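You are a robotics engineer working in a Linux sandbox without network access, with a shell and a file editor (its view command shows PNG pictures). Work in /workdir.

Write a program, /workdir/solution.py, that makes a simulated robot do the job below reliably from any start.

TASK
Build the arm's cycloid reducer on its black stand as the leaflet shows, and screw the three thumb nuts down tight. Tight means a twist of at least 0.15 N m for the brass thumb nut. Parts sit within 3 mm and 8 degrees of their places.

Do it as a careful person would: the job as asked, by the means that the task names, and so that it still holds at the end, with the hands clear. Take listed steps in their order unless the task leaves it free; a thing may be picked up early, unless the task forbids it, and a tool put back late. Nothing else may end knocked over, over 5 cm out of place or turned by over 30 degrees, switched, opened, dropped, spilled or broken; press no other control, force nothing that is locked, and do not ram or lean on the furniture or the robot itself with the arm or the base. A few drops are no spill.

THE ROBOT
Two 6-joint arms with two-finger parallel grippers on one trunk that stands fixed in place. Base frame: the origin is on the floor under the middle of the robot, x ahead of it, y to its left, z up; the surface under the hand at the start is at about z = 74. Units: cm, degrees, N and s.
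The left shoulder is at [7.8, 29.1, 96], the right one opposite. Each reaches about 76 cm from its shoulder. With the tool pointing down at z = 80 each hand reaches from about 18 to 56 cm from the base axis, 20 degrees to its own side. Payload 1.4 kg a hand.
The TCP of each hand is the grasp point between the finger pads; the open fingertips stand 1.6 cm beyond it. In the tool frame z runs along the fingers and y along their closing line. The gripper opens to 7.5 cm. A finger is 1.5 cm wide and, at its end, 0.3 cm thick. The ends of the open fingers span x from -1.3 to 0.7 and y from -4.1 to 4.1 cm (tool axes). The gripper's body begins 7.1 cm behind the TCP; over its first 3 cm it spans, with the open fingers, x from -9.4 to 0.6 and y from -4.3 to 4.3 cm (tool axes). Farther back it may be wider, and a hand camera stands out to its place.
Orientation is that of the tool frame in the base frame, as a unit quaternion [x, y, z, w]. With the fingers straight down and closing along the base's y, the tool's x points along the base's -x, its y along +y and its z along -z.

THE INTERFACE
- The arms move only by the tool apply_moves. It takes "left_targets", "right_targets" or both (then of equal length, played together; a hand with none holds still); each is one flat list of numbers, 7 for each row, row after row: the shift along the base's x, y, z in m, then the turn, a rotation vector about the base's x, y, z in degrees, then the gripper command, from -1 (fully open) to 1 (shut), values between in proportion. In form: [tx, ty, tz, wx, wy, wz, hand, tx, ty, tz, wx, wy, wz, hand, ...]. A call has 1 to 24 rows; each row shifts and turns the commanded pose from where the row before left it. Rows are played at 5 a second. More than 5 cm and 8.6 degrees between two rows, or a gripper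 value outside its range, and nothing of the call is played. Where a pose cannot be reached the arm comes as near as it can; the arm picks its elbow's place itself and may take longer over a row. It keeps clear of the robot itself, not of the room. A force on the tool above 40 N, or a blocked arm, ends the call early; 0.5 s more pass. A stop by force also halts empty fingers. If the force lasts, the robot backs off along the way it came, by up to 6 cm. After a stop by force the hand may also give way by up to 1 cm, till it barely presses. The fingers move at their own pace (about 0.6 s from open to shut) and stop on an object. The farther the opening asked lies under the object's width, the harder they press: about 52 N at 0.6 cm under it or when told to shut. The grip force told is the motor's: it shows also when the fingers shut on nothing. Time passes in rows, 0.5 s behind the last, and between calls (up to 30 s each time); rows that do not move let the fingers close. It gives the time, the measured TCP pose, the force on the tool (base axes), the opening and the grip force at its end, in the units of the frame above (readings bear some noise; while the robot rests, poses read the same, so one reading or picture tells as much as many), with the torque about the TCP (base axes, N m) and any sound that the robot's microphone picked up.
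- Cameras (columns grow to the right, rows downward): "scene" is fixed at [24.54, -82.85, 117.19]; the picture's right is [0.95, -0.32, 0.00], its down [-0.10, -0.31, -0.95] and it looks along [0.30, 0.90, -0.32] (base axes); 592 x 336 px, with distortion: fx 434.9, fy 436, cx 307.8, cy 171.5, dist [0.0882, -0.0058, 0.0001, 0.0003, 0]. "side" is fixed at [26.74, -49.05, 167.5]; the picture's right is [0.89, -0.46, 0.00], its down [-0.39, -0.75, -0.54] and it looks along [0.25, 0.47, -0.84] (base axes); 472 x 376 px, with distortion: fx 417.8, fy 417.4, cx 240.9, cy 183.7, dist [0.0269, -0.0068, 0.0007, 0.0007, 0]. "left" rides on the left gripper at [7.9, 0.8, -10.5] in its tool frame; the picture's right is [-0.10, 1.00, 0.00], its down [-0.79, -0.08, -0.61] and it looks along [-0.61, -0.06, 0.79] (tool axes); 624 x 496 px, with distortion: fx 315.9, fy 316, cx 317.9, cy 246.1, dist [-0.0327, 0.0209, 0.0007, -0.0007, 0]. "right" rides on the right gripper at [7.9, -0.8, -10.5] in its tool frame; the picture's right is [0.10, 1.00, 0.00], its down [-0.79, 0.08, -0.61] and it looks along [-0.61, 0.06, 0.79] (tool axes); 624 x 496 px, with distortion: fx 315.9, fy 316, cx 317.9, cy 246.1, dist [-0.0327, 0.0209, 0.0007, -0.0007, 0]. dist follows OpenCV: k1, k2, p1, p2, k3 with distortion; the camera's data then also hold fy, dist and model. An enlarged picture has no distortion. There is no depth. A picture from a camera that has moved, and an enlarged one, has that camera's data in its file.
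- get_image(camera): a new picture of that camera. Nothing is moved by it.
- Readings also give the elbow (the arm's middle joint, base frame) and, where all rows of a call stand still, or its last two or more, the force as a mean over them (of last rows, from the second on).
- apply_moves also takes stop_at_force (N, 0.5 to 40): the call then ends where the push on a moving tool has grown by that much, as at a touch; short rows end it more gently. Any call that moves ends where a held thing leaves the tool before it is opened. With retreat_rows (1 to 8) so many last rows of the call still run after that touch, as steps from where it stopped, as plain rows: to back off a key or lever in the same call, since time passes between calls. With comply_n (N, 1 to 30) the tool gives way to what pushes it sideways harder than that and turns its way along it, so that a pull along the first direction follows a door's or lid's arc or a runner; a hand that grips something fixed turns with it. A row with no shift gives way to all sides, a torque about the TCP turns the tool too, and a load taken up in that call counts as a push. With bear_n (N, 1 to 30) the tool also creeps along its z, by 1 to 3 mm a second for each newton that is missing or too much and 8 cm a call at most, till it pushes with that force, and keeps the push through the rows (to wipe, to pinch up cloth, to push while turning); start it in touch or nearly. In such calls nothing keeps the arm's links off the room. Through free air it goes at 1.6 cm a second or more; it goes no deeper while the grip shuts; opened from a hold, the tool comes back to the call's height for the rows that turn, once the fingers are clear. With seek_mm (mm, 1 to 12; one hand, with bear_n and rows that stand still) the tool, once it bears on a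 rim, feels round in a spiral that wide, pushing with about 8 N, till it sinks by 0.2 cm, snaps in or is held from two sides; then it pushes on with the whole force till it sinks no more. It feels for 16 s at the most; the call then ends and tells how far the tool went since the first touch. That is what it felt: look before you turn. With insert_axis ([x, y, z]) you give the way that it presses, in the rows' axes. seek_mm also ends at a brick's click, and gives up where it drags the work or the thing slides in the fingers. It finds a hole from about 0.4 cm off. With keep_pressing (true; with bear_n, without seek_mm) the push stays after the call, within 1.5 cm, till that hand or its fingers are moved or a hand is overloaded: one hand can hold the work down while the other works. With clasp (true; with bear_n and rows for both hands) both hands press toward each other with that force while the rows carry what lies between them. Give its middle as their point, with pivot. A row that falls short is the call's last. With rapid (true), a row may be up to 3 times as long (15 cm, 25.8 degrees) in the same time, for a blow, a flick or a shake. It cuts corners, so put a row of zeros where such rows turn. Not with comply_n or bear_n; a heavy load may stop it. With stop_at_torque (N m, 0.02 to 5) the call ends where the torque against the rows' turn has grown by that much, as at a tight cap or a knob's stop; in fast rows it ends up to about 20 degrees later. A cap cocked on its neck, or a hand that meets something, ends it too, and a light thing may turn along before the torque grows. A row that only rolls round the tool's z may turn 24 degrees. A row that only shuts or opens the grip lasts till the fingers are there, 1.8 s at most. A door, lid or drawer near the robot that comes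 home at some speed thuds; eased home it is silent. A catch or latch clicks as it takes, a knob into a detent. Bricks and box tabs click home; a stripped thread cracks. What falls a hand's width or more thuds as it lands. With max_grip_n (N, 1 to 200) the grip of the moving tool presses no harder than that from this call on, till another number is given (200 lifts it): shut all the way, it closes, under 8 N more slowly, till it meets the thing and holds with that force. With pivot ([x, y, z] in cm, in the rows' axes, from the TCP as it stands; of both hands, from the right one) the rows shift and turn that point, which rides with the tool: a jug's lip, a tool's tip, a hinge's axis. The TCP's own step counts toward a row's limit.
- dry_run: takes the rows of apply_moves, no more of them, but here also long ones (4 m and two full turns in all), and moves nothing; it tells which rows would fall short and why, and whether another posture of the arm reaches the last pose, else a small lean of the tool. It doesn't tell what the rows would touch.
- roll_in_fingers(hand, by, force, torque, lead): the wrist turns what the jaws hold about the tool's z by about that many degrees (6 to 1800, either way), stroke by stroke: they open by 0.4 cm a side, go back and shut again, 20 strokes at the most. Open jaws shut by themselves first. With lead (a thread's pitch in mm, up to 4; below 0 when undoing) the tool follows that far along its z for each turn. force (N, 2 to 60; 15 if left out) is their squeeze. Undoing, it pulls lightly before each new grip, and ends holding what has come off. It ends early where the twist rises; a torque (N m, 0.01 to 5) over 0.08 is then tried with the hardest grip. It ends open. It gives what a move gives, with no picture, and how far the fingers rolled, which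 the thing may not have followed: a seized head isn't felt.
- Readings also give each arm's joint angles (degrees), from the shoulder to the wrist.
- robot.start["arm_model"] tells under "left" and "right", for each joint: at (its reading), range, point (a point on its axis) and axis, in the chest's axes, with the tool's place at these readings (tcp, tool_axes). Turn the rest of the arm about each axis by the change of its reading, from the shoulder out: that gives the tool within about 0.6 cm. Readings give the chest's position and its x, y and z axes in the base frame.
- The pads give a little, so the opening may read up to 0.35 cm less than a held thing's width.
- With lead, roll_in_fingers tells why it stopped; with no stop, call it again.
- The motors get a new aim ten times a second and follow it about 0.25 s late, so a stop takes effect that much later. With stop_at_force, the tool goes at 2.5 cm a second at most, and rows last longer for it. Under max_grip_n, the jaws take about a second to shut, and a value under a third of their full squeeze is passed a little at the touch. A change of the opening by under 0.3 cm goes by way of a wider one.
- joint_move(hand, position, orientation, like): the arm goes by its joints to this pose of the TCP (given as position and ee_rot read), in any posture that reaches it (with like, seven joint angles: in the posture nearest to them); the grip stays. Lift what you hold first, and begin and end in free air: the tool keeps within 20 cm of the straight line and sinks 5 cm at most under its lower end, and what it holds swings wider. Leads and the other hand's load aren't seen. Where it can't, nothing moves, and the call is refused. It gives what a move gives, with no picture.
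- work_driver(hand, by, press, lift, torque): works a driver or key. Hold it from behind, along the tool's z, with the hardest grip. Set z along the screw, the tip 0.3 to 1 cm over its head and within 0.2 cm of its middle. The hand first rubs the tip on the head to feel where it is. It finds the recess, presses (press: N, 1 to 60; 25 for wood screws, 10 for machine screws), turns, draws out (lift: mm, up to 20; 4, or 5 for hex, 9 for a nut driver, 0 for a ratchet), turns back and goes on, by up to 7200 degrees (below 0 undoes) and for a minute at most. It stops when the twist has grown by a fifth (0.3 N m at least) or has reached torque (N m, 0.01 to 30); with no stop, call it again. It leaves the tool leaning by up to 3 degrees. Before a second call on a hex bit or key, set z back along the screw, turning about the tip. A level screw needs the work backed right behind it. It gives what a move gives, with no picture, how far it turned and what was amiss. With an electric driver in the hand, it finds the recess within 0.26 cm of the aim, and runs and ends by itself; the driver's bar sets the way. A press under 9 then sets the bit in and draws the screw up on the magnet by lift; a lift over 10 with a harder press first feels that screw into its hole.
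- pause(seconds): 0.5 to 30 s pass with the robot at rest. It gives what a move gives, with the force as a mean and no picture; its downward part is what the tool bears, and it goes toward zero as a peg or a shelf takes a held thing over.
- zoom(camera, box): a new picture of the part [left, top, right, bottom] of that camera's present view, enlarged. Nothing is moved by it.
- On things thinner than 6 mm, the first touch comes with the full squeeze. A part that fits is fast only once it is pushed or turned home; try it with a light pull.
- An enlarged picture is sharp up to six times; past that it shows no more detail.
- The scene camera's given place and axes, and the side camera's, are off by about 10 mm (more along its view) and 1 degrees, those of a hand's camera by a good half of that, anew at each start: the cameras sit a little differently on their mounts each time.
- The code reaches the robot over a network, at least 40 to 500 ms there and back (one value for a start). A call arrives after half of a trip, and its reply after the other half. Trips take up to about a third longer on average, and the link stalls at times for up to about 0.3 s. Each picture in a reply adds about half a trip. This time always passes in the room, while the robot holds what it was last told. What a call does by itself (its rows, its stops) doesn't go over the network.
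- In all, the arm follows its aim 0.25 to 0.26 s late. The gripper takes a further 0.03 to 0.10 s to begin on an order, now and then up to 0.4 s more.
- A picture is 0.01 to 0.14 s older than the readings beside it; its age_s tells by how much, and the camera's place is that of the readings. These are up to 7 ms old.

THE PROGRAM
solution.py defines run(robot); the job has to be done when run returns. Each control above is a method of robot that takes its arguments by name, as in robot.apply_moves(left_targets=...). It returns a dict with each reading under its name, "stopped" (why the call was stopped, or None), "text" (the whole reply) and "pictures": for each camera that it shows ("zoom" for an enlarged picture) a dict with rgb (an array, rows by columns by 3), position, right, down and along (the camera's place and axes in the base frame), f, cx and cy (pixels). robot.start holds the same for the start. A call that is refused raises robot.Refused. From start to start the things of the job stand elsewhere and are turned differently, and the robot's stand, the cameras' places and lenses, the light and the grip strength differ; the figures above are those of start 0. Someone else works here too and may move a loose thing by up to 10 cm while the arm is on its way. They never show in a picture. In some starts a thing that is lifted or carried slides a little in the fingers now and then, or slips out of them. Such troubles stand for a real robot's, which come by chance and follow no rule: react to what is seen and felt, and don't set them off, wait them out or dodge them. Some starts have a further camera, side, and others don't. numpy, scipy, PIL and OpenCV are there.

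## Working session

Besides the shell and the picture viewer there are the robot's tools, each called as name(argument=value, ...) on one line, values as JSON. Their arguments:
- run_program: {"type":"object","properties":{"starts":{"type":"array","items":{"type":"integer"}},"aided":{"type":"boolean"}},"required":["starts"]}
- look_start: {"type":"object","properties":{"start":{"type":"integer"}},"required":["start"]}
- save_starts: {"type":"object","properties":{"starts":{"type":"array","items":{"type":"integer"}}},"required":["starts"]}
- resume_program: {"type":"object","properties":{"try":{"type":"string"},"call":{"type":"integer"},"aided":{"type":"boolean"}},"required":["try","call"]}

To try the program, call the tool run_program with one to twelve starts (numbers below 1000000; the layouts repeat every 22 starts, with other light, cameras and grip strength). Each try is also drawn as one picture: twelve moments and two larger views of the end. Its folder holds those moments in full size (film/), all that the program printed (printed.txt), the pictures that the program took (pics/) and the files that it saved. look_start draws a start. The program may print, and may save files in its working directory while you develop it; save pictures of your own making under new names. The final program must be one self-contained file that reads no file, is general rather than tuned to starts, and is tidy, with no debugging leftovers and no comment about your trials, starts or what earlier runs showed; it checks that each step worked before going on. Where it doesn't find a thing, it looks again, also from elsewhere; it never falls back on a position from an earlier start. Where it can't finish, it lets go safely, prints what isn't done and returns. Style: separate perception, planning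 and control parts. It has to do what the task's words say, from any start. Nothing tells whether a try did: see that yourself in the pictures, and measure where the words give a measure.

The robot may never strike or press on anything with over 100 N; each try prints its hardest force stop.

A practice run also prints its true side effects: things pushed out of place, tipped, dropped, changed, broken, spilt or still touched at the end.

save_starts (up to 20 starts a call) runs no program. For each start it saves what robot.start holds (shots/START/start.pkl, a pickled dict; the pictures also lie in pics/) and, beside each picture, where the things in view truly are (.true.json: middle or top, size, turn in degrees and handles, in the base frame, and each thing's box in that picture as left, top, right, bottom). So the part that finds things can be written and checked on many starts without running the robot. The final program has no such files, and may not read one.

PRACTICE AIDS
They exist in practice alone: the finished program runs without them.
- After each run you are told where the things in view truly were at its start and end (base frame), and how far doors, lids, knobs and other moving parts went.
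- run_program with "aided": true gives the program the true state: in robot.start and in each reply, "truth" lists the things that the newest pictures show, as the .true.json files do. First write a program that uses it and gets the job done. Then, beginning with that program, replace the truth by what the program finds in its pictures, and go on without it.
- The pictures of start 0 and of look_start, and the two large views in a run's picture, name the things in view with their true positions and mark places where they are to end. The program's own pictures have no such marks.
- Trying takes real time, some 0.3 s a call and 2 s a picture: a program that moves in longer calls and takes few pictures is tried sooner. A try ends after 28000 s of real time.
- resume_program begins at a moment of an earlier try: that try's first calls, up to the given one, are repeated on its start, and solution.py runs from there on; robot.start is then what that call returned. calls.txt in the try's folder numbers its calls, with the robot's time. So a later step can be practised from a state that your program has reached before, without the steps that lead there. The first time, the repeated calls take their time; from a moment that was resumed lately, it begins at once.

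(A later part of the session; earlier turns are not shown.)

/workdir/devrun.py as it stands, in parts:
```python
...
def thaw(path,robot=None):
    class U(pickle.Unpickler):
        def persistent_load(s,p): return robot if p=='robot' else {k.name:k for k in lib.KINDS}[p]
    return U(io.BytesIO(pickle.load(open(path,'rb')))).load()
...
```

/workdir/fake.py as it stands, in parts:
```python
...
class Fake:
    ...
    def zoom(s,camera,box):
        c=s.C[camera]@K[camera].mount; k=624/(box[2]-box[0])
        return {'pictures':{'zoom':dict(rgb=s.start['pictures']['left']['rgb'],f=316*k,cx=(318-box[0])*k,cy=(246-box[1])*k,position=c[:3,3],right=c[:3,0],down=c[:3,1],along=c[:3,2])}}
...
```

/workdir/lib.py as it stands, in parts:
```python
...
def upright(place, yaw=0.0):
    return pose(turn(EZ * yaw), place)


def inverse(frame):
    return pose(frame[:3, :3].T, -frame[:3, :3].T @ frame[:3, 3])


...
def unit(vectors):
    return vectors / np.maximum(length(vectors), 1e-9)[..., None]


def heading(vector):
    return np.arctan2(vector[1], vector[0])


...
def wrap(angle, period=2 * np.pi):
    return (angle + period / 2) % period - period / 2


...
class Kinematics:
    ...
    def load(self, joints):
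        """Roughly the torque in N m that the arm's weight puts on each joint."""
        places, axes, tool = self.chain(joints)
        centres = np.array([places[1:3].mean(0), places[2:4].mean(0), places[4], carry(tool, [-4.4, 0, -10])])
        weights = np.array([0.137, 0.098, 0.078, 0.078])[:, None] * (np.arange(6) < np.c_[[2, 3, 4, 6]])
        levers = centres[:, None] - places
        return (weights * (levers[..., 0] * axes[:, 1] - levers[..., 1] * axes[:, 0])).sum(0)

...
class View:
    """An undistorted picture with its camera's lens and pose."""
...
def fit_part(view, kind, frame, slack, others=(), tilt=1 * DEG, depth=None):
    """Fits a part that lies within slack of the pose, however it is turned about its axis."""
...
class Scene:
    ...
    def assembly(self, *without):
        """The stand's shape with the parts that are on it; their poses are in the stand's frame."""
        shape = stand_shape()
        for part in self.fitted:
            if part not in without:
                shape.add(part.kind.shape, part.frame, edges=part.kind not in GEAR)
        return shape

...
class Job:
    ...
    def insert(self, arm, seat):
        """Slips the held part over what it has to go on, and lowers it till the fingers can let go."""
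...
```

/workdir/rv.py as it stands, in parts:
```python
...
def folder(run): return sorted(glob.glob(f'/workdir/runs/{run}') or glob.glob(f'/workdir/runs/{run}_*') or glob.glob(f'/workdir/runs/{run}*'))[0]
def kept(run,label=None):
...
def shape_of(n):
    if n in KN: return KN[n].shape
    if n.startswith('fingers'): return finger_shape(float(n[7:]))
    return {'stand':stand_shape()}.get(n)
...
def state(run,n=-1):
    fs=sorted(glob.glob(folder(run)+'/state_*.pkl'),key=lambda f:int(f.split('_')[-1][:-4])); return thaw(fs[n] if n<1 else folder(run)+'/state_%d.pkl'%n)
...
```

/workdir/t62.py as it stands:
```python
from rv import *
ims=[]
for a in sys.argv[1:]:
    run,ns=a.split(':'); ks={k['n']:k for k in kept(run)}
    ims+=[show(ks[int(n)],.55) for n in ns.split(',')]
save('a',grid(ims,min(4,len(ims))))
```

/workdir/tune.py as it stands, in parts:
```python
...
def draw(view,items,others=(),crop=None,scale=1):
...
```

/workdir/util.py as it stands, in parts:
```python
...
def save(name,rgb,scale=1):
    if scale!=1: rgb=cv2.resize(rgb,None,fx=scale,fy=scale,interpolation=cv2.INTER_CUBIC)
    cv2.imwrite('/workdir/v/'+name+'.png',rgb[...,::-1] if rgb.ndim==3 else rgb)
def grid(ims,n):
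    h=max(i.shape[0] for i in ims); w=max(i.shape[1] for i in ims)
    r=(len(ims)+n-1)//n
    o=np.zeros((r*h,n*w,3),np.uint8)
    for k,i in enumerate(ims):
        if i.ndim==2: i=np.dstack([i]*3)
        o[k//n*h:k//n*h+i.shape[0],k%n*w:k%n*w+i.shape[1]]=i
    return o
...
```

```bash
cd /workdir; cat src/30_vision.py; sed -n '1,/^class Patch/p' src/36_detect.py
```

```text
# ======================================================================================
# Perception
# ======================================================================================

BLOOM = 0.0055  # a part looks nearer than it is by this share of its distance


class View:
    """An undistorted picture with its camera's lens and pose."""

    def __init__(self, picture, camera):
        self.rgb = np.ascontiguousarray(picture["rgb"], np.uint8)
        self.focus = float(picture["f"])
        self.centre = np.array([picture["cx"], picture["cy"]], float)
        self.size = np.array(self.rgb.shape[1::-1])
        self.camera = camera
        self.smooth = cv2.GaussianBlur(self.rgb.astype(np.float32), (0, 0), 0.6)
        self._grain = {}

    @property
    def eye(self):
        return self.camera[:3, 3]

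    def pixels(self, local):
        """Pixels of points given in the camera's frame."""
        return local[..., :2] / np.maximum(local[..., 2:], 1e-3) * self.focus + self.centre

    def project(self, points):
        return self.pixels(carry(inverse(self.camera), points))

    def shows(self, pixels, border=3):
        return ((pixels >= border) & (pixels < self.size - 1 - border)).all(-1)

    def sees(self, points, others):
        """Which points are in the picture and not behind one of the other things (shape, pose)."""
        seen = self.shows(self.project(points))
        for shape, frame in others:
            seen[seen] = ~shape.hides(carry(inverse(frame), points[seen]), carry(inverse(frame), self.eye), 0.1)
        return seen

    def rays(self, pixels):
        flat = (np.asarray(pixels, float) - self.centre) / self.focus
        return np.concatenate([flat, np.ones_like(flat[..., :1])], -1) @ self.camera[:3, :3].T

    def on_level(self, pixels, height):
        rays = self.rays(pixels)
        return self.eye + rays * (height - self.eye[2]) / np.minimum(rays[..., 2:], -1e-3)

    def colours(self, pixels):
        grid = np.asarray(pixels, np.float32)
        rows = grid.reshape(len(grid), -1, 2)
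        found = cv2.remap(self.smooth, rows, None, cv2.INTER_LINEAR, borderMode=cv2.BORDER_REPLICATE)
        return found.reshape(grid.shape[:-1] + (3,))

    def grain(self, shrink):
        """The edge directions in a shrunk copy of the picture."""
        if shrink not in self._grain:
            width, height = self.size // shrink
            whole = self.smooth[:height * shrink, :width * shrink]
            self._grain[shrink] = edge_directions(cv2.resize(whole, (width, height), interpolation=cv2.INTER_AREA))
        return self._grain[shrink]


def edge_directions(colours):
    """Edge directions as double-angle vectors of length up to one."""
    gx, gy = cv2.Scharr(colours, -1, 1, 0) / 32, cv2.Scharr(colours, -1, 0, 1) / 32
    xx, yy, xy = (cv2.transform(a * b, np.ones((1, 3))) for a, b in ((gx, gx), (gy, gy), (gx, gy)))
    total = xx + yy + 7.0 ** 2
    return cv2.GaussianBlur(np.dstack([(xx - yy) / total, 2 * xy / total]), (0, 0), 0.6)


class Outline:
    """The edges of a shape at a pose that a view should show, given what stands in the way."""

    def __init__(self, view, shape, frame, others=(), border=3):
        points, tangents, bright = shape.edges(carry(inverse(frame), view.eye))
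        self.relative = inverse(view.camera) @ frame
        pixels = view.pixels(carry(self.relative, points))
        index = np.nonzero(view.shows(pixels, border))[0]
        index = index[~shape.hides(points[index], carry(inverse(frame), view.eye), -0.012)]
        for other, where in others:
            back = inverse(where)
            index = index[~other.hides(carry(back @ frame, points[index]), carry(back, view.eye), 0.04)]
        self.points, self.pixels = points[index], pixels[index]
        along = unit(view.pixels(carry(self.relative, self.points + 0.01 * tangents[index])) - self.pixels)
        self.normals = along[:, ::-1] * [1, -1]
        brighter = view.pixels(carry(self.relative, self.points + 0.01 * bright[index])) - self.pixels
        self.signs = np.sign((brighter * self.normals).sum(1).round(6))

    def crossings(self, view, reach, keep=5):
        """Offsets along each normal at which the picture has an edge, and a weight for each."""
        offsets = np.arange(-reach - 1.5, reach + 1.75, 0.5)
        grid = self.pixels[:, None] + offsets[:, None] * self.normals[:, None]
        along = (self.normals[:, ::-1] * [1, -1])[:, None]
        profile = sum(view.colours(grid + side * along) for side in (-1, 0, 1)) / 3
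        slope = profile[:, 2:] - profile[:, :-2]
        slope = (slope[:, :-2] + 2 * slope[:, 1:-1] + slope[:, 2:]) / 4
        strength = length(slope) * (slope.sum(2) * self.signs[:, None] >= 0)
        before, here, after = strength[:, :-2], strength[:, 1:-1], strength[:, 2:]
        peaks = np.where((here > before) & (here >= after) & (here > 2.5), here, 0)
        places = offsets[3:-3] + 0.25 * (after - before) / np.maximum(2 * here - before - after, 1e-6)
        best = np.argsort(-peaks, 1)[:, :keep]
        peaks, places = np.take_along_axis(peaks, best, 1), np.take_along_axis(places, best, 1)
        return np.where(peaks > 0, places, 0), peaks ** 2 / (peaks ** 2 + 9.0 ** 2)


class Fit:
    """A thing's pose as found in a picture. support is the share of its edges that were seen."""

    def __init__(self, frame, support=0.0):
        self.frame, self.support = frame, support
        self.count = 0  #dev


def leeway(shift, tilt, yaw):
    """Covariance of a pose in its own axes, from standard deviations."""
    deviations = np.r_[np.broadcast_to(shift, 3), np.broadcast_to(tilt, 2), yaw]
    return np.diag(np.maximum(deviations, 1e-5) ** 2)


def search(view, shape, frames, radius, others=(), shrink=2, keep=1):
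    """Slides the outline of each pose over the picture; gives the best (score, pose) pairs."""
    reach = int(radius / shrink) + 1
    grain = cv2.copyMakeBorder(view.grain(shrink), *[reach + 1] * 4, cv2.BORDER_CONSTANT, value=0)
    found = []
    for frame in frames:
        outline = Outline(view, shape, frame, others)
        if len(outline.points) < 12:
            continue
        cells = np.round((outline.pixels + 0.5) / shrink - 0.5).astype(int)
        low, high = cells.min(0), cells.max(0) + 1
        template = np.zeros((high[1] - low[1], high[0] - low[0], 2), np.float32)
        x, y = outline.normals.T
        np.add.at(template, (cells[:, 1] - low[1], cells[:, 0] - low[0]), np.c_[x * x - y * y, 2 * x * y])
        window = grain[low[1] + 1:high[1] + 2 * reach + 1, low[0] + 1:high[0] + 2 * reach + 1]
        _, score, _, at = cv2.minMaxLoc(cv2.matchTemplate(window, template, cv2.TM_CCORR))
        depth = carry(outline.relative, outline.points.mean(0))[2]
        shift = view.camera[:3, :2] @ (np.array(at) - reach) * shrink * depth / view.focus
        found.append((score / len(cells), shifted(frame, shift)))
    return sorted(found, key=lambda pair: -pair[0])[:keep]


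def refine(view, shape, frame, spread, others=(), expected=None, reaches=(6, 3)):
    """Fits a pose to the picture's edges. spread is its covariance about the expected pose."""
    expected = frame if expected is None else expected
    prior = np.linalg.inv(spread)
    for reach in reaches:
        outline = Outline(view, shape, frame, others)
        if len(outline.points) < 12:
            return Fit(frame)
        offsets, strengths = outline.crossings(view, reach)
        rows = np.arange(len(offsets))
        for width in np.geomspace(reach / 2, max(reach / 6, 0.55), 5):
            relative = inverse(view.camera) @ frame
            local = carry(relative, outline.points)
            misses = offsets - ((view.pixels(local) - outline.pixels) * outline.normals).sum(1)[:, None]
            weights = strengths * np.exp(-0.5 * (misses / width) ** 2)
            chosen = weights.argmax(1)
            weight, miss = weights[rows, chosen], misses[rows, chosen]
            pull = np.c_[outline.normals, -(outline.normals * local[:, :2]).sum(1) / local[:, 2]]
            pull = (pull * view.focus / local[:, 2:]) @ relative[:3, :3]
            jacobian = np.c_[pull, np.cross(outline.points, pull)]
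            information = jacobian.T @ (weight[:, None] * jacobian) + prior
            step = np.linalg.solve(information, jacobian.T @ (weight * miss) - prior @ difference(expected, frame))
            frame = nudged(frame, step)
    support = (strengths * np.exp(-0.5 * (misses / 0.7) ** 2)).max(1).mean()
    return Fit(frame, support)


def at_depths(view, frame, offsets):
    """Copies of a pose moved along the line of sight."""
    sight = unit(frame[:3, 3] - view.eye)
    return [shifted(frame, sight * offset) for offset in offsets]


def locate(view, shape, frames, radius, spread, others=(), shrink=2, keep=2):
    """The best fit near any of the given poses; radius is how far off they may be, in pixels."""
    fits = [refine(view, shape, frame, spread, others, reaches=(3 * shrink, 3))
            for _, frame in search(view, shape, frames, radius, others, shrink, keep)]
    return max(fits, key=lambda fit: fit.support, default=Fit(frames[0]))


def best_turns(view, marks, frame, period, others=(), keep=2):
    """Copies of a pose turned about its axis so that the marks fall on edges, the best first."""
    step, scores = 2 * DEG, []
    frames = [frame @ upright((0, 0, 0), yaw) for yaw in np.arange(-period / 2, period / 2, step)]
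    width = max(1.0, 0.5 * step * length(marks.points[:, :2]).max() * view.focus / length(frame[:3, 3] - view.eye))
    for turned in frames:
        outline = Outline(view, marks, turned, others)
        offsets, strengths = outline.crossings(view, np.ceil(2 * width)) if len(outline.points) else np.zeros((2, 1, 1))
        scores.append((strengths * np.exp(-0.5 * (offsets / width) ** 2)).max(1).sum() / (len(offsets) + 3))
    scores = np.array(scores)
    peaks = (scores >= np.roll(scores, 1)) & (scores >= np.roll(scores, -1))
    return [frames[index] for index in np.argsort(-scores * peaks)[:keep]]


class Part:
    """One part, with its pose in the base frame as it was last seen."""

    def __init__(self, kind, frame, support=0.0):
        self.kind, self.frame, self.support = kind, frame, support
        self.by_top = False  # whether the fingers are to take it by its top only

    @property
    def centre(self):
        return carry(self.frame, EZ * self.kind.height / 2)

    @property
    def lying(self):
        return abs(self.frame[2, 2]) < 0.5

    @property
    def aslant(self):
        return lean(self.frame) > 6 * DEG and not self.lying

    @property
    def foot(self):
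        """The point under its centre at the height of its lowest point."""
        if self.lying or self.aslant:
            return np.r_[self.centre[:2], carry(self.frame, self.kind.shape.points)[:, 2].min()]
        return self.centre - EZ * self.kind.height / 2

    @property
    def top(self):
        return 2 * self.centre - self.foot

    @property
    def spread(self):
        """How far it reaches to the sides."""
        return self.kind.size / 2 if self.lying else self.kind.radius

    @property
    def yaw(self):
        return heading(self.frame[:, 2 if self.lying else 0])

    def settle(self, eye, level):
        """Moves it along the line of sight till it rests on that level."""
        sight = self.centre - eye
        self.frame = shifted(self.frame, sight * (level - self.foot[2]) / sight[2])


class Chart:
    """A level grid of square cells; its pictures have x along the columns and y along the rows."""

    def __init__(self, low, high, cell):
        self.low, self.cell = np.array(low[:2], float), cell
        self.places = np.stack(np.meshgrid(*(np.arange(a, b, cell) for a, b in zip(self.low, high))), -1)

    def cells(self, points):
        cells = np.round((np.asarray(points)[..., :2] - self.low) / self.cell).astype(int)
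        return tuple(cells[..., axis].clip(0, self.places.shape[1 - axis] - 1) for axis in (1, 0))

    def points(self, height):
        return np.dstack([self.places, np.full(self.places.shape[:2], height)])

    def pixels(self, view, height):
        return view.project(self.points(height)).astype(np.float32)

    def annulus(self, inner, outer):
        reach = int(outer / self.cell) + 1
        radii = np.hypot(*np.mgrid[-reach:reach + 1, -reach:reach + 1]) * self.cell
        return ((radii >= inner) & (radii <= outer)).astype(np.uint8)

    def share(self, mask, inner, outer):
        """For each cell, the share of a ring around it that the mask fills."""
        kernel = self.annulus(inner, outer).astype(np.float32)
        return cv2.filter2D(mask.astype(np.float32), -1, kernel / kernel.sum(), borderType=cv2.BORDER_CONSTANT)


def tones_of(colours):
    """Redness, blueness and lightness on a logarithmic scale."""
    red, green, blue = np.moveaxis(np.log(colours + 8), -1, 0)
    return np.stack([red - green, blue - green, green], -1)


def grey_by_table(colours):
    """Roughly the tone that steel has in a picture, from that of the table, its greenest large surface."""
    tones = tones_of(colours)
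    red, blue, _ = tones.T
    greenness = -red - blue - 2 * np.maximum(red - blue, 0)
    low, high = np.percentile(greenness, [75, 92])
    return np.median(tones[(greenness >= low) & (greenness <= high)], 0) + (0.21, -0.01, 0)


def grey_by_pins(view, stand):
    """The tone of steel, from the tops of the stand's pins."""
    return np.median(tones_of(view.colours(view.project(carry(stand, PINS + PIN_TOP * EZ)))), 0)


def colour_masks(colours, grey, valid=True):
    """Sorts pixels by their tone next to that of steel."""
    red, blue, light = np.moveaxis(tones_of(cv2.GaussianBlur(colours, (0, 0), 0.7)) - grey, -1, 0)
    warm = red - blue > 0.2
    masks = {"table": (red < -0.1) & (red > -0.45) & (np.abs(blue - 0.01) < 0.09) & (light > -0.9),
             "warm": warm, "blue": blue > 0.13,
             "white": (np.abs(red) < 0.1) & ~warm & (blue < 0.13) & (light > -0.35),
             "dark": (red > -0.17) & ~warm & (light < -0.25)}
    return {name: mask & valid for name, mask in masks.items()}


def has_colour(view, part, grey):
    """Whether the side of a part that faces up has its kind's colour."""
    kind, around = part.kind, toward(np.arange(12) * np.pi / 6)
    top = carry(part.frame, np.mean(kind.face) * around + kind.height * EZ)
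    colours = view.colours(view.project([part.centre + 0.25 * around if part.lying else top]))
    return colour_masks(colours, grey)[kind.colour].mean() > 0.45


def peaks(score, floor, apart, most):
    """Rows and columns of the highest peaks of a score."""
    score, found = score.astype(np.float32), []
    while len(found) < most and score.max() > floor:
        row, column = np.unravel_index(score.argmax(), score.shape)
        found.append((row, column))
        cv2.circle(score, (int(column), int(row)), int(apart), 0, -1)
    return found


def dark_squares(view, others):
    """Scores and places of what may be the stand: dark patches of its size with the table around them."""
    chart, level = Chart((5, -80), (90, 80), 0.5), TABLE + PLATE_HEIGHT
    colours, valid = view.colours(chart.pixels(view, level)), view.sees(chart.points(level), others)
    masks = colour_masks(colours, grey_by_table(colours[valid]), valid)
    score = chart.share(masks["dark"], 0, 8.5) * np.sqrt(chart.share(masks["table"], 12, 16).clip(0))
    score -= chart.share(masks["dark"], 11.5, 14) + (length(chart.places) > 72)
    return [(score[cell], np.r_[chart.places[cell], level]) for cell in peaks(score, 0.15, 24, 2)]


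def recognise_stand(view, shape, place, others):
    """The stand's pose in a view that has it near the given place, however it is turned."""
    sight = unit(place - view.eye)
    frames = [guess for yaw in np.arange(0, 90, 3) * DEG for nod in np.array([-4, 0, 4]) * DEG
              for guess in at_depths(view, pose(turn(unit(np.cross(sight, EZ)) * nod) @ turn(EZ * yaw), place),
                                     (-3, -1.5, 0, 1.5, 3))]
    spread = leeway(1.5, 0.1, 0.1)
    square = locate(view, shape, frames, 130, spread, others, shrink=3, keep=5).frame
    fits = [refine(view, shape, square @ upright((0, 0, 0), yaw), spread, others) for yaw in np.arange(4) * np.pi / 2]
    note("stand", [f.support for f in fits])  #dev
    return max(fits, key=lambda fit: fit.support)


def sight_stand(view, shape, stand, others):
    """Fits the stand, with what is on it, near where it is expected."""
    scale = view.focus / length(stand[:3, 3] - view.eye)
    for slack in (0.5, 1.5):
        fit = locate(view, shape, at_depths(view, stand, np.arange(-slack, slack + 0.1, 0.25)), 1.2 * slack * scale,
                     leeway(slack, 0.3 * DEG, 0.3 * DEG), others, shrink=3)
        if fit.support > 0.35:
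            break
    return fit


def fit_part(view, kind, frame, slack, others=(), tilt=1 * DEG, depth=None):
    """Fits a part that lies within slack of the pose, however it is turned about its axis."""
    distance = length(frame[:3, 3] - view.eye)
    scale = view.focus / distance
    shrink = int(np.clip(round(scale / 35), 1, 3))
    depth = slack if depth is None else depth
    steps = int(depth * scale * min(kind.radius, 3) / distance / shrink + 0.5)
    offsets = np.linspace(-depth, depth, 2 * steps + 1) if steps else [0]
    yaws = np.arange(-4, 5) * 2 * np.pi / 9 / kind.fold if kind.fold and not kind.marks else [0]
    frames = [guess for yaw in yaws for guess in at_depths(view, frame @ upright((0, 0, 0), yaw), offsets)]
    spread = leeway(max(depth, 0.2), tilt, 5 * DEG if kind.fold else 0)
    fit = locate(view, kind.core, frames, slack * scale, spread, others, shrink, keep=3)
    if kind.marks and fit.support > 0.2:
        guesses = best_turns(view, kind.marks, fit.frame, 2 * np.pi / kind.fold, others)
        turned = max((refine(view, kind.shape, guess, spread, others) for guess in guesses), key=lambda f: f.support)
        fit = Fit(turned.frame, max(fit.support, turned.support))
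    return fit


def fit_held(view, part, fingers):
    """Fits a part between the fingers, where it may have slid or tipped."""
    fit = fit_part(view, part.kind, part.frame, 0.6, [fingers], tilt=0.1 * DEG)
    pinch = fingers[1] @ upright(PINCH)
    for angle in np.array([0] if fit.support > 0.5 else [0, -15, 15, -30, 30]) * DEG:
        tipped = pinch @ pose(turn(EY * angle)) @ inverse(pinch) @ part.frame
        other = fit_part(view, part.kind, tipped, 0.9, [fingers], tilt=5 * DEG)
        fit = other if other.support > fit.support + 0.04 else fit
    return fit


class Patch:
```

```bash
cd /workdir; cat > t82.py <<'E'
from rv import *
def pics(run):
    out=[]
    with open(folder(run)+'/log.pkl','rb') as f:
        while True:
            try: name,kw,r,dt=pickle.load(f)
            except EOFError: break
            if name=='zoom': out.append(r['pictures']['zoom'])
    return out
ims=[]
for run in sys.argv[1:]:
    ps=pics(run); d=folder(run)
    fs=sorted(glob.glob(d+'/pics/*zoom.png'),key=lambda f:int(os.path.basename(f).split('_')[0]))
    job=None
    for f in sorted(glob.glob(d+'/state_*.pkl'),key=lambda f:int(f.split('_')[-1][:-4])):
        j=thaw(f)
        if len(j.scene.fitted)==11: job=j
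    nominal=np.pi-CAM_YAW/7
    for k in kept(run,'cam'):
        p=ps[k['n']-2]; v=View(dict(p,rgb=cv2.imread(fs[k['n']-2])[...,::-1]),k['cam'])
        it=dict(k['items']); stand=it['stand']; fing=[(shape_of(n),f) for n,f in k['items'] if n.startswith('fing')]
        disc=[q for q in job.scene.fitted if q.kind is DISC][0]
        fit=fit_part(v,DISC,stand@upright(ECCENTRIC,nominal),0.3,fing+[(job.scene.assembly(disc),stand)],0,0)
        rel=inverse(stand)@fit.frame; relc=inverse(stand)@it[CAM.name]
        print(run,k['n'],'disc dev %.1f'%(wrap(heading(rel[:,0])-nominal,2*np.pi/7)/DEG),'sup %.2f'%fit.support,(rel[:2,3]-ECCENTRIC[:2]).round(3),'believed %.1f'%(wrap(job.scene.disc_yaw-nominal,2*np.pi/7)/DEG),'cam %.1f'%((heading(relc[:,0])-CAM_YAW)/DEG),(relc[:2,3]-ECCENTRIC[:2]).round(3))
        ims.append(cv2.resize(draw(v,[(DISC.shape,fit.frame)])[::-1,::-1],None,fx=.7,fy=.7,interpolation=cv2.INTER_AREA))
save('a',grid(ims[:12],min(4,len(ims))))
E
python t82.py $(ls runs | grep ^040)
```

```text
040_start69 126 disc dev -0.3 sup 0.64 [0.009 0.009] believed -0.3 cam -4.0 [-0.066  0.021]
040_start69 130 disc dev -0.5 sup 0.61 [ 0.059 -0.015] believed -0.3 cam 1.8 [0.008 0.03 ]
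040_start70 132 disc dev 0.5 sup 0.73 [-0.001  0.008] believed 0.4 cam -6.8 [-0.065  0.041]
040_start70 136 disc dev 0.5 sup 0.77 [ 0.038 -0.071] believed 0.4 cam -4.8 [0.021 0.001]
040_start70 140 disc dev 0.7 sup 0.75 [ 0.079 -0.008] believed 0.4 cam -1.9 [0.038 0.004]
040_start71 127 disc dev 0.8 sup 0.70 [ 0.001 -0.032] believed 0.9 cam -1.4 [-0.032 -0.027]
040_start74 132 disc dev -0.1 sup 0.71 [ 0.017 -0.009] believed -1.7 cam -3.3 [-0.068 -0.029]
040_start76 121 disc dev -1.2 sup 0.72 [0.03  0.025] believed -1.2 cam -4.1 [-0.059  0.032]
040_start76 125 disc dev -1.2 sup 0.74 [0.111 0.034] believed -1.2 cam 1.3 [0.026 0.025]
040_start77 116 disc dev 0.4 sup 0.79 [ 0.027 -0.023] believed 0.4 cam -5.1 [-0.093  0.055]
040_start77 120 disc dev 0.4 sup 0.72 [-0.01  0.01] believed 0.4 cam -4.7 [-0.046 -0.014]
040_start77 124 disc dev -0.5 sup 0.76 [0.15  0.048] believed 0.4 cam 0.3 [0.044 0.035]
040_start78 122 disc dev -0.3 sup 0.66 [-0.019  0.038] believed -0.3 cam -2.4 [-0.087  0.045]
040_start79 121 disc dev 0.5 sup 0.72 [-0.015  0.018] believed 0.5 cam -6.3 [-0.062  0.047]
040_start79 125 disc dev 0.9 sup 0.73 [ 0.101 -0.003] believed 0.5 cam 0.2 [0.038 0.002]
040_start81 122 disc dev 0.2 sup 0.68 [ 0.001 -0.011] believed 0.2 cam -3.2 [-0.055  0.034]
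040_start82 126 disc dev 0.1 sup 0.69 [-0.009  0.001] believed 0.3 cam -3.0 [-0.083  0.014]
040_start83 119 disc dev 1.3 sup 0.69 [-0.041  0.   ] believed 1.2 cam -4.1 [-0.033  0.024]
040_start83 123 disc dev 0.3 sup 0.72 [ 0.127 -0.012] believed 1.2 cam 2.0 [ 0.055 -0.003]
040_start84 136 disc dev -0.2 sup 0.73 [0.02  0.025] believed -0.2 cam -5.4 [-0.049  0.002]
040_start84 140 disc dev -0.4 sup 0.74 [0.142 0.115] believed -0.2 cam -1.6 [0.042 0.038]
```

```bash
cd /workdir; cat > t83.py <<'E'
from rv import *
for run in sys.argv[1:]:
    j=state(run); print(run, (heading(j.scene.stand[:,0])/DEG).round(1), j.scene.stand[:3,3].round(2))
E
python t83.py $(ls runs | grep ^040); grep -v glide runs/039_start68/notes.txt | cut -c1-160 | head -40; cat runs/039_start68/printed.txt | head -30; ls shots | head -50; tail -3 runs/040_start83/calls.txt | cut -c1-200
```

```text
040_start69 -0.5 [48.51  5.64 80.2 ]
040_start70 -0.6 [48.09  5.69 80.2 ]
040_start71 -2.0 [48.55  4.55 80.2 ]
040_start74 -0.6 [53.07 -9.2  80.2 ]
040_start76 2.1 [48.85  7.49 80.2 ]
040_start77 -0.7 [53.48  0.63 80.2 ]
040_start78 2.2 [47.34  7.43 80.2 ]
040_start79 0.7 [48.48  6.17 80.2 ]
040_start81 0.8 [49.8   6.37 80.2 ]
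040_start82 -0.3 [49.61  6.18 80.2 ]
040_start83 -0.8 [47.83  5.35 80.2 ]
040_start84 -3.4 [53.99 -6.88 80.2 ]
c358 p0 t706 face left 3.199 (49.396 9.932 80.198)
c363 p2 t719 cam -10.639 0.561 (-0.071 -0.107 0.131)
c363 p2 t719 TRY orbit(1,-1)
c363 p2 t719 prod right 0.007 17
c369 p3 t736   press 2 miss (0.031 -0.168 -0.08) F (-2.1 -1.3 5.4) lag (0.039 1.546 1.294 -0.273 -0.294 0.204)
c370 p3 t739 pushed (0.14 -0.179 -0.006) (1.6 4 5.2)
c371 p3 t741 face left 3.199 (49.396 9.932 80.198)
c376 p5 t753 cam -2.269 0.565 (-0.006 -0.02 0.001)
c376 p5 t753 TRY orbit(1,-1)
c376 p5 t753 prod right 0.007 17
c382 p6 t769   press 2 miss (0.087 -0.11 -0.172) F (-1.7 0.5 3.5) lag (-0.024 1.579 0.82 0.576 0.134 0.185)
c383 p6 t773 pushed (0.227 -0.063 -0.005) (3.6 6.8 4.5)
c384 p6 t774 face left 3.199 (49.396 9.932 80.198)
c389 p8 t786 cam 1.107 0.564 (-0.009 0.044 -0.038)
c389 p8 t786 TRY orbit(1,1)
c389 p8 t786 prod right 0.007 17
c395 p9 t802   press 2 miss (-0.003 -0.178 -0.194) F (-0.4 -0.3 4.3) lag (0.035 1.55 0.996 0.061 -0.31 0.093)
c396 p9 t806 pushed (0.201 -0.218 -0.197) (-8 -7.9 3.2)
c397 p9 t807 face left 3.199 (49.396 9.932 80.198)
c402 p11 t819 cam -0.602 0.570 (0.023 0.017 -0.031)
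c402 p11 t819 TRY orbit(1,1)
c402 p11 t819 prod right 0.007 17
c408 p12 t836   press 2 miss (-0.054 -0.035 -0.196) F (0.1 0.5 4) lag (0.059 1.512 1.003 0.234 0.302 -0.016)
c409 p12 t839 pushed (0.173 -0.233 -0.226) (-9.2 -8 4.1)
c410 p12 t841 face left 3.199 (49.396 9.932 80.198)
c415 p14 t852 cam -2.982 0.590 (0.02 -0 -0.017)
c415 p14 t852 TRY twist(1.5,8,2)
c415 p14 t852 prod right 0.007 17
c421 p15 t869   press 2 miss (0.017 -0.115 -0.182) F (-4.1 -4.2 3.2) lag (0.222 1.677 0.63 0.64 0.184 0.272)
c422 p15 t874 pushed (0.34 -0.422 -0.046) (-5.9 -2.9 6.1)
c423 p15 t876 face left 3.199 (49.396 9.932 80.198)
c428 p17 t887 cam 2.835 0.578 (0.007 0.004 -0.045)
c428 p17 t887 TRY twist(-1.2,-8,2)
c428 p17 t887 prod right 0.007 17
c434 p18 t903   press 2 miss (-0.011 0.009 -0.101) F (-0.7 -1.2 4) lag (0.089 1.697 0.717 0.679 -0.309 0.205)
c435 p18 t909 pushed (-0.387 0.125 0.001) (-1.6 -5.7 1.5)
c436 p18 t910 face left 3.199 (49.396 9.932 80.198)
c441 p20 t922 cam -6.590 0.703 (0.01 -0.009 -0.053)
c441 p20 t922 TRY twist(1.2,10,0)
c441 p20 t922 prod right 0.007 17
0
1
10
11
12
13
14
15
16
17
18
19
2
20
21
3
4
5
6
7
8
9
912 1959.9 s joint_move
913 1961.3 s apply_moves
914 1967.0 s apply_moves
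```

View /workdir/runs/040_start83/film.png

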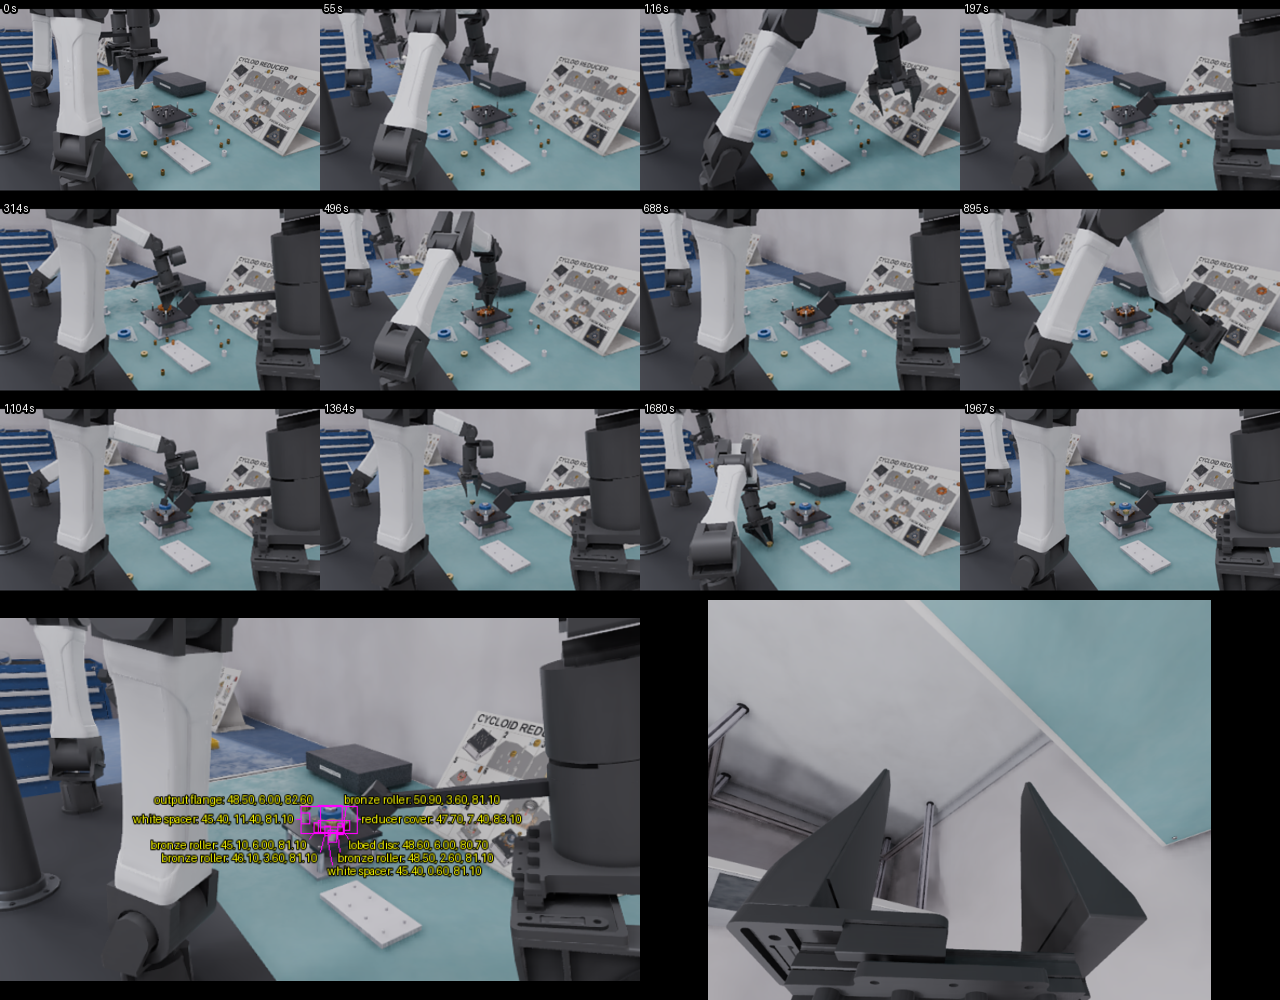

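```bash
cd /workdir; cat > solution.py <<'E'
import sys; sys.path.insert(0,'/workdir')
def run(robot):
    for cam in ('left','scene'):
        r=robot.get_image(camera=cam)
        for t in r.get('truth',[]):
            if any(w in str(t) for w in ('disc','flange','cam','stand','red')): print(cam,t)
E
```

```text
(no output)
```

resume_program(try="040_start83", call=375, aided=true)

```text
start 83: the program ran to its end; ended at 750 s after 2 calls; force stops 0; side effects: none; picture: runs/041_start83/film.png
truly, at the start (base frame, cm): eccentric cam middle [36.9, 28.4, 74.5], turned 134.0 degrees; small red bearing middle [66.1, 8.3, 74.5], turned 109.0 degrees; lobed disc middle [55.4, 25.0, 74.5], turned -85.0 degrees; bronze roller middle [56.7, -18.7, 74.9], turned -101.0 degrees; bronze roller middle [60.8, -18.2, 74.9], turned 27.0 degrees; bronze roller middle [61.4, 10.0, 74.9], turned 79.0 degrees; bronze roller middle [42.4, -4.8, 74.9], turned -175.0 degrees; bronze roller middle [66.1, -7.7, 74.9], turned 95.0 degrees; bronze roller middle [30.8, -20.3, 74.9], turned 114.0 degrees; bronze roller middle [37.5, -4.2, 74.9], turned 123.0 degrees; bronze roller middle [42.2, -9.1, 75.9], turned -142.0 degrees; output flange middle [31.1, 32.4, 76.1], turned -93.0 degrees; large black bearing middle [50.5, 41.4, 74.5], turned 85.0 degrees; reducer cover middle [31.5, 9.1, 75.0], turned -44.0 degrees; white spacer middle [66.4, -2.8, 74.9], turned -86.0 degrees; white spacer middle [53.7, -23.1, 74.9], turned -93.0 degrees
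truly, at the end (base frame, cm): eccentric cam middle [48.5, 5.8, 80.7], turned -88.0 degrees; small red bearing middle [48.5, 5.8, 80.7], turned 107.0 degrees; lobed disc middle [48.6, 6.0, 80.7], turned -97.0 degrees; bronze roller middle [45.1, 6.0, 81.1], turned -65.0 degrees; bronze roller middle [48.5, 2.6, 81.1], turned 52.0 degrees; bronze roller middle [46.1, 8.4, 81.1], turned 96.0 degrees; bronze roller middle [50.9, 8.4, 81.1], turned 160.0 degrees; bronze roller middle [48.5, 9.4, 81.1], turned 122.0 degrees; bronze roller middle [51.9, 6.0, 81.1], turned 149.0 degrees; bronze roller middle [46.1, 3.6, 81.1], turned 135.0 degrees; bronze roller middle [50.9, 3.6, 81.1], turned -131.0 degrees; output flange middle [48.5, 6.0, 82.6], turned -150.0 degrees; large black bearing middle [50.5, 41.4, 74.5], turned 85.0 degrees; reducer cover middle [31.5, 9.1, 75.0], turned -44.0 degrees; white spacer middle [66.4, -2.8, 74.9], turned -86.0 degrees; white spacer middle [53.7, -23.1, 74.9], turned -93.0 degrees
left {'name': 'eccentric cam', 'centre': [48.5, 5.8, 80.7], 'size': [1.7, 1.7, 1.0], 'yaw': -88.0, 'tilt': 0, 'foot_top_z': [80.2, 81.2]}
left {'name': 'small red bearing', 'centre': [48.5, 5.8, 80.7], 'size': [2.6, 2.6, 1.0], 'yaw': 107.0, 'tilt': 0, 'foot_top_z': [80.2, 81.2]}
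left {'name': 'lobed disc', 'centre': [48.6, 6.0, 80.7], 'size': [5.7, 5.8, 1.0], 'yaw': -97.0, 'tilt': 0, 'foot_top_z': [80.2, 81.2]}
left {'name': 'output flange', 'centre': [48.5, 6.0, 82.6], 'size': [4.8, 4.8, 4.3], 'yaw': -150.0, 'tilt': 0, 'foot_top_z': [80.5, 84.8]}
left {'name': 'reducer cover', 'centre': [31.5, 9.1, 75.0], 'size': [12.9, 11.5, 2.1], 'yaw': -44.0, 'tilt': 0, 'foot_top_z': [74.0, 76.1]}
scene {'name': 'eccentric cam', 'centre': [48.5, 5.8, 80.7], 'size': [1.7, 1.7, 1.0], 'yaw': -88.0, 'tilt': 0, 'foot_top_z': [80.2, 81.2]}
scene {'name': 'small red bearing', 'centre': [48.5, 5.8, 80.7], 'size': [2.6, 2.6, 1.0], 'yaw': 107.0, 'tilt': 0, 'foot_top_z': [80.2, 81.2]}
scene {'name': 'lobed disc', 'centre': [48.6, 6.0, 80.7], 'size': [5.7, 5.8, 1.0], 'yaw': -97.0, 'tilt': 0, 'foot_top_z': [80.2, 81.2]}
scene {'name': 'output flange', 'centre': [48.5, 6.0, 82.6], 'size': [4.8, 4.8, 4.3], 'yaw': -150.0, 'tilt': 0, 'foot_top_z': [80.5, 84.8]}
scene {'name': 'reducer cover', 'centre': [31.5, 9.1, 75.0], 'size': [12.9, 11.5, 2.1], 'yaw': -44.0, 'tilt': 0, 'foot_top_z': [74.0, 76.1]}
```

```bash
cd /workdir; cat > t84.py <<'E'
from rv import *
run=sys.argv[1]
for k in kept(run):
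    it=dict(k['items'])
    for n in (DISC.name,FLANGE.name):
        if n in it and k['label'] in ('inspect','fitted','seat','scan'):
            f=it[n]; r=inverse(it['stand'])@f if 'stand' in it else f
            print(k['n'],k['label'],n,'yaw %.1f'%(heading(r[:,0])/DEG),'dev %.1f'%(wrap(heading(r[:,0])-np.pi/2,2*np.pi/7)/DEG))
E
python t84.py 040_start83; python t62.py 040_start83:120,132,133,134
```

```text
23 scan lobed disc yaw -8.4 dev 4.5
28 scan lobed disc yaw -8.4 dev 4.4
29 scan output flange yaw -23.6 dev -10.8
30 scan lobed disc yaw -8.5 dev 4.4
31 scan lobed disc yaw -8.5 dev 4.4
50 inspect lobed disc yaw -8.2 dev 4.6
52 seat lobed disc yaw -167.1 dev 0.1
53 seat lobed disc yaw -167.1 dev 0.1
54 seat lobed disc yaw -167.2 dev -0.0
55 seat lobed disc yaw -167.2 dev -0.0
56 fitted lobed disc yaw -167.2 dev -0.0
59 seat lobed disc yaw -167.2 dev -0.0
60 seat lobed disc yaw -167.2 dev -0.0
61 seat lobed disc yaw -167.2 dev -0.0
62 seat lobed disc yaw -167.2 dev -0.0
124 inspect output flange yaw -16.2 dev -3.3
126 seat output flange yaw -166.0 dev 1.1
127 seat output flange yaw -166.4 dev 0.7
128 seat output flange yaw -166.6 dev 0.6
129 seat output flange yaw -166.5 dev 0.7
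130 seat output flange yaw -165.9 dev 1.2
131 seat output flange yaw -166.0 dev 1.1
132 seat output flange yaw -166.2 dev 0.9
133 seat output flange yaw -165.8 dev 1.3
134 fitted output flange yaw -165.9 dev 1.2
137 seat output flange yaw -165.9 dev 1.2
138 seat output flange yaw -165.9 dev 1.2
139 seat output flange yaw -165.9 dev 1.2
140 seat output flange yaw -165.9 dev 1.2
141 seat output flange yaw -165.9 dev 1.2Traceback (most recent call last):
  File "/workdir/t62.py", line 5, in <module>
    ims+=[show(ks[int(n)],.55) for n in ns.split(',')]
               ~~^^^^^^^^
KeyError: 120
```

View /workdir/v/a.png

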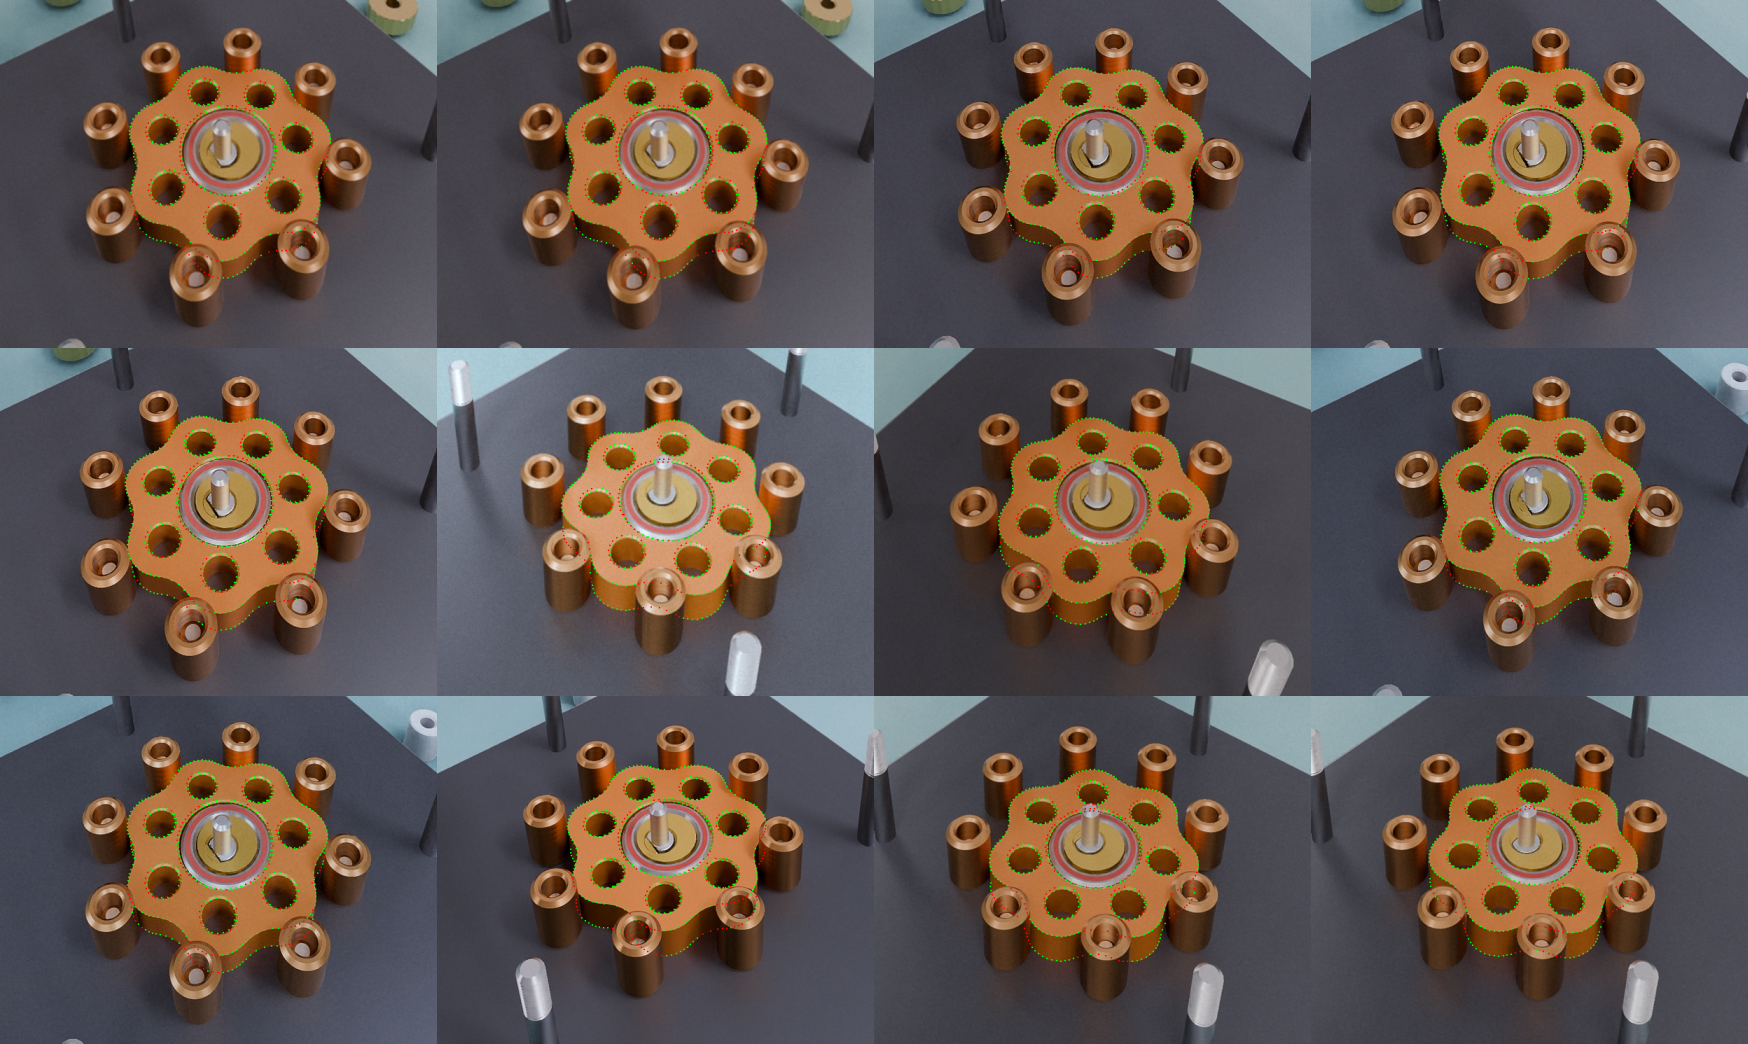

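```bash
cd /workdir; cat > t85.py <<'E'
from rv import *
import json
def truth(start):
    for f in glob.glob('/workdir/shots/%d/pics/*.true.json'%(start%22)):
        d=json.load(open(f)); d=d if isinstance(d,list) else d.get('things',d)
        for t in d:
            if t['name']=='output flange': return t['yaw']
ims=[]
for run in sys.argv[1:]:
    s=int(run.split('start')[1]); ty=truth(s); out=[]
    for k in kept(run):
        it=dict(k['items'])
        if FLANGE.name in it and k['label'] in ('inspect','load'):
            f=it[FLANGE.name]; sight=unit(k['cam'][:3,3]-f[:3,3])
            out.append('%s%d %.1f(%d)'%(k['label'][0],k['n'],wrap(heading(f[:,0])-np.pi-(ty or 0)*DEG,2*np.pi/7)/DEG,np.arccos(sight@f[:3,2])/DEG))
    print(run,ty,' '.join(out))
E
python t85.py $(ls runs | grep -E '^(031|035|040)'); python t62.py 040_start83:124,125,132,134 040_start78:125,126,133,135
```

```text
031_start26 -91.0 i144 0.2(39) l145 -11.0(50) i151 14.2(40) l152 14.0(51)
031_start38 -32.0 i123 0.7(42) l124 14.3(51)
031_start41 -146.0 i130 1.0(47) l131 1.2(59)
031_start46 -86.0 i126 -1.3(43) l127 -0.9(53) i133 21.4(103) l134 -17.2(100) i135 -18.9(43) i139 -13.4(51) l140 -13.3(62) i151 6.8(50) l152 6.5(64)
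031_start47 166.0 i130 -0.3(47) l131 0.0(58)
031_start55 -28.0 i122 -0.8(42) l123 -0.7(53)
031_start57 141.0 i127 1.4(44) l128 1.1(54)
031_start61 -93.0 i123 -1.1(44) l124 -1.0(53)
031_start73 -67.0 i133 0.8(42) l134 0.7(51)
031_start80 -4.0 i44 -1.6(58) l45 -1.7(72) l47 -13.3(72) i148 -8.8(49) l149 -9.4(60)
031_start86 -114.0 i39 19.1(30) l40 2.1(37) i41 -20.8(46) l42 -20.8(56) l44 10.6(56) i125 -10.2(41) l126 -10.1(50)
031_start94 61.0 i136 2.4(52) l137 2.5(63)
035_start102 -4.0 i47 -1.2(58) l48 -1.0(72) l50 -25.6(72) i53 -21.2(66) l54 -21.4(83) l55 24.4(83) l57 23.9(83) i154 -23.3(49) l155 -23.4(59)
035_start116 61.0 i119 2.5(52) l120 2.4(63)
035_start138 61.0 i131 2.4(50) l132 2.2(60)
035_start48 -91.0 i126 -0.2(43) l127 -0.0(52)
035_start52 140.0 i42 -24.1(62) l43 -1.2(79) i44 14.1(44) l45 14.3(54) i174 -13.8(113) l175 -14.3(115) i176 -20.2(41) l177 -20.4(51)
035_start56 -26.0 i132 2.7(63) l133 2.4(79) i134 17.8(42) l135 17.9(53)
035_start60 -32.0 i122 0.6(42) l123 0.6(52)
035_start63 -146.0 i128 1.1(47) l129 1.0(60)
035_start67 -141.0 i130 -0.6(45) l131 -0.3(57)
035_start68 -86.0 i131 -0.9(42) l132 0.1(52)
035_start75 72.0 i127 5.6(45) i131 -6.0(49) l132 -6.2(60)
035_start85 -146.0 i126 1.1(47) l127 0.9(59)
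040_start69 166.0 i131 -11.6(45) l132 0.0(58)
040_start70 -91.0 i141 0.3(41) l142 -0.2(51)
040_start71 64.0 i128 -1.7(42) l129 -1.8(53)
040_start74 140.0 i35 -23.3(63) l36 -1.0(80) i37 -15.1(50) l38 23.0(63) l39 -9.3(63) l41 -8.9(63) i133 20.9(39) l134 21.5(49)
040_start76 13.0 i126 2.4(58) l127 2.2(73) i128 21.3(43) l129 21.7(54)
040_start77 -28.0 i125 -1.1(44) l126 -1.0(54)
040_start78 -26.0 i123 2.9(61) l124 2.8(77) i125 -24.7(41) l126 12.7(53)
040_start79 141.0 i126 0.9(44) l127 0.8(54)
040_start81 114.0 i123 1.6(42) l124 1.6(51)
040_start82 -32.0 i127 0.5(42) l128 0.4(52)
040_start83 -93.0 i124 -0.3(41) l125 10.2(51)
040_start84 -115.0 i141 -3.5(49) l142 -3.4(60)
```

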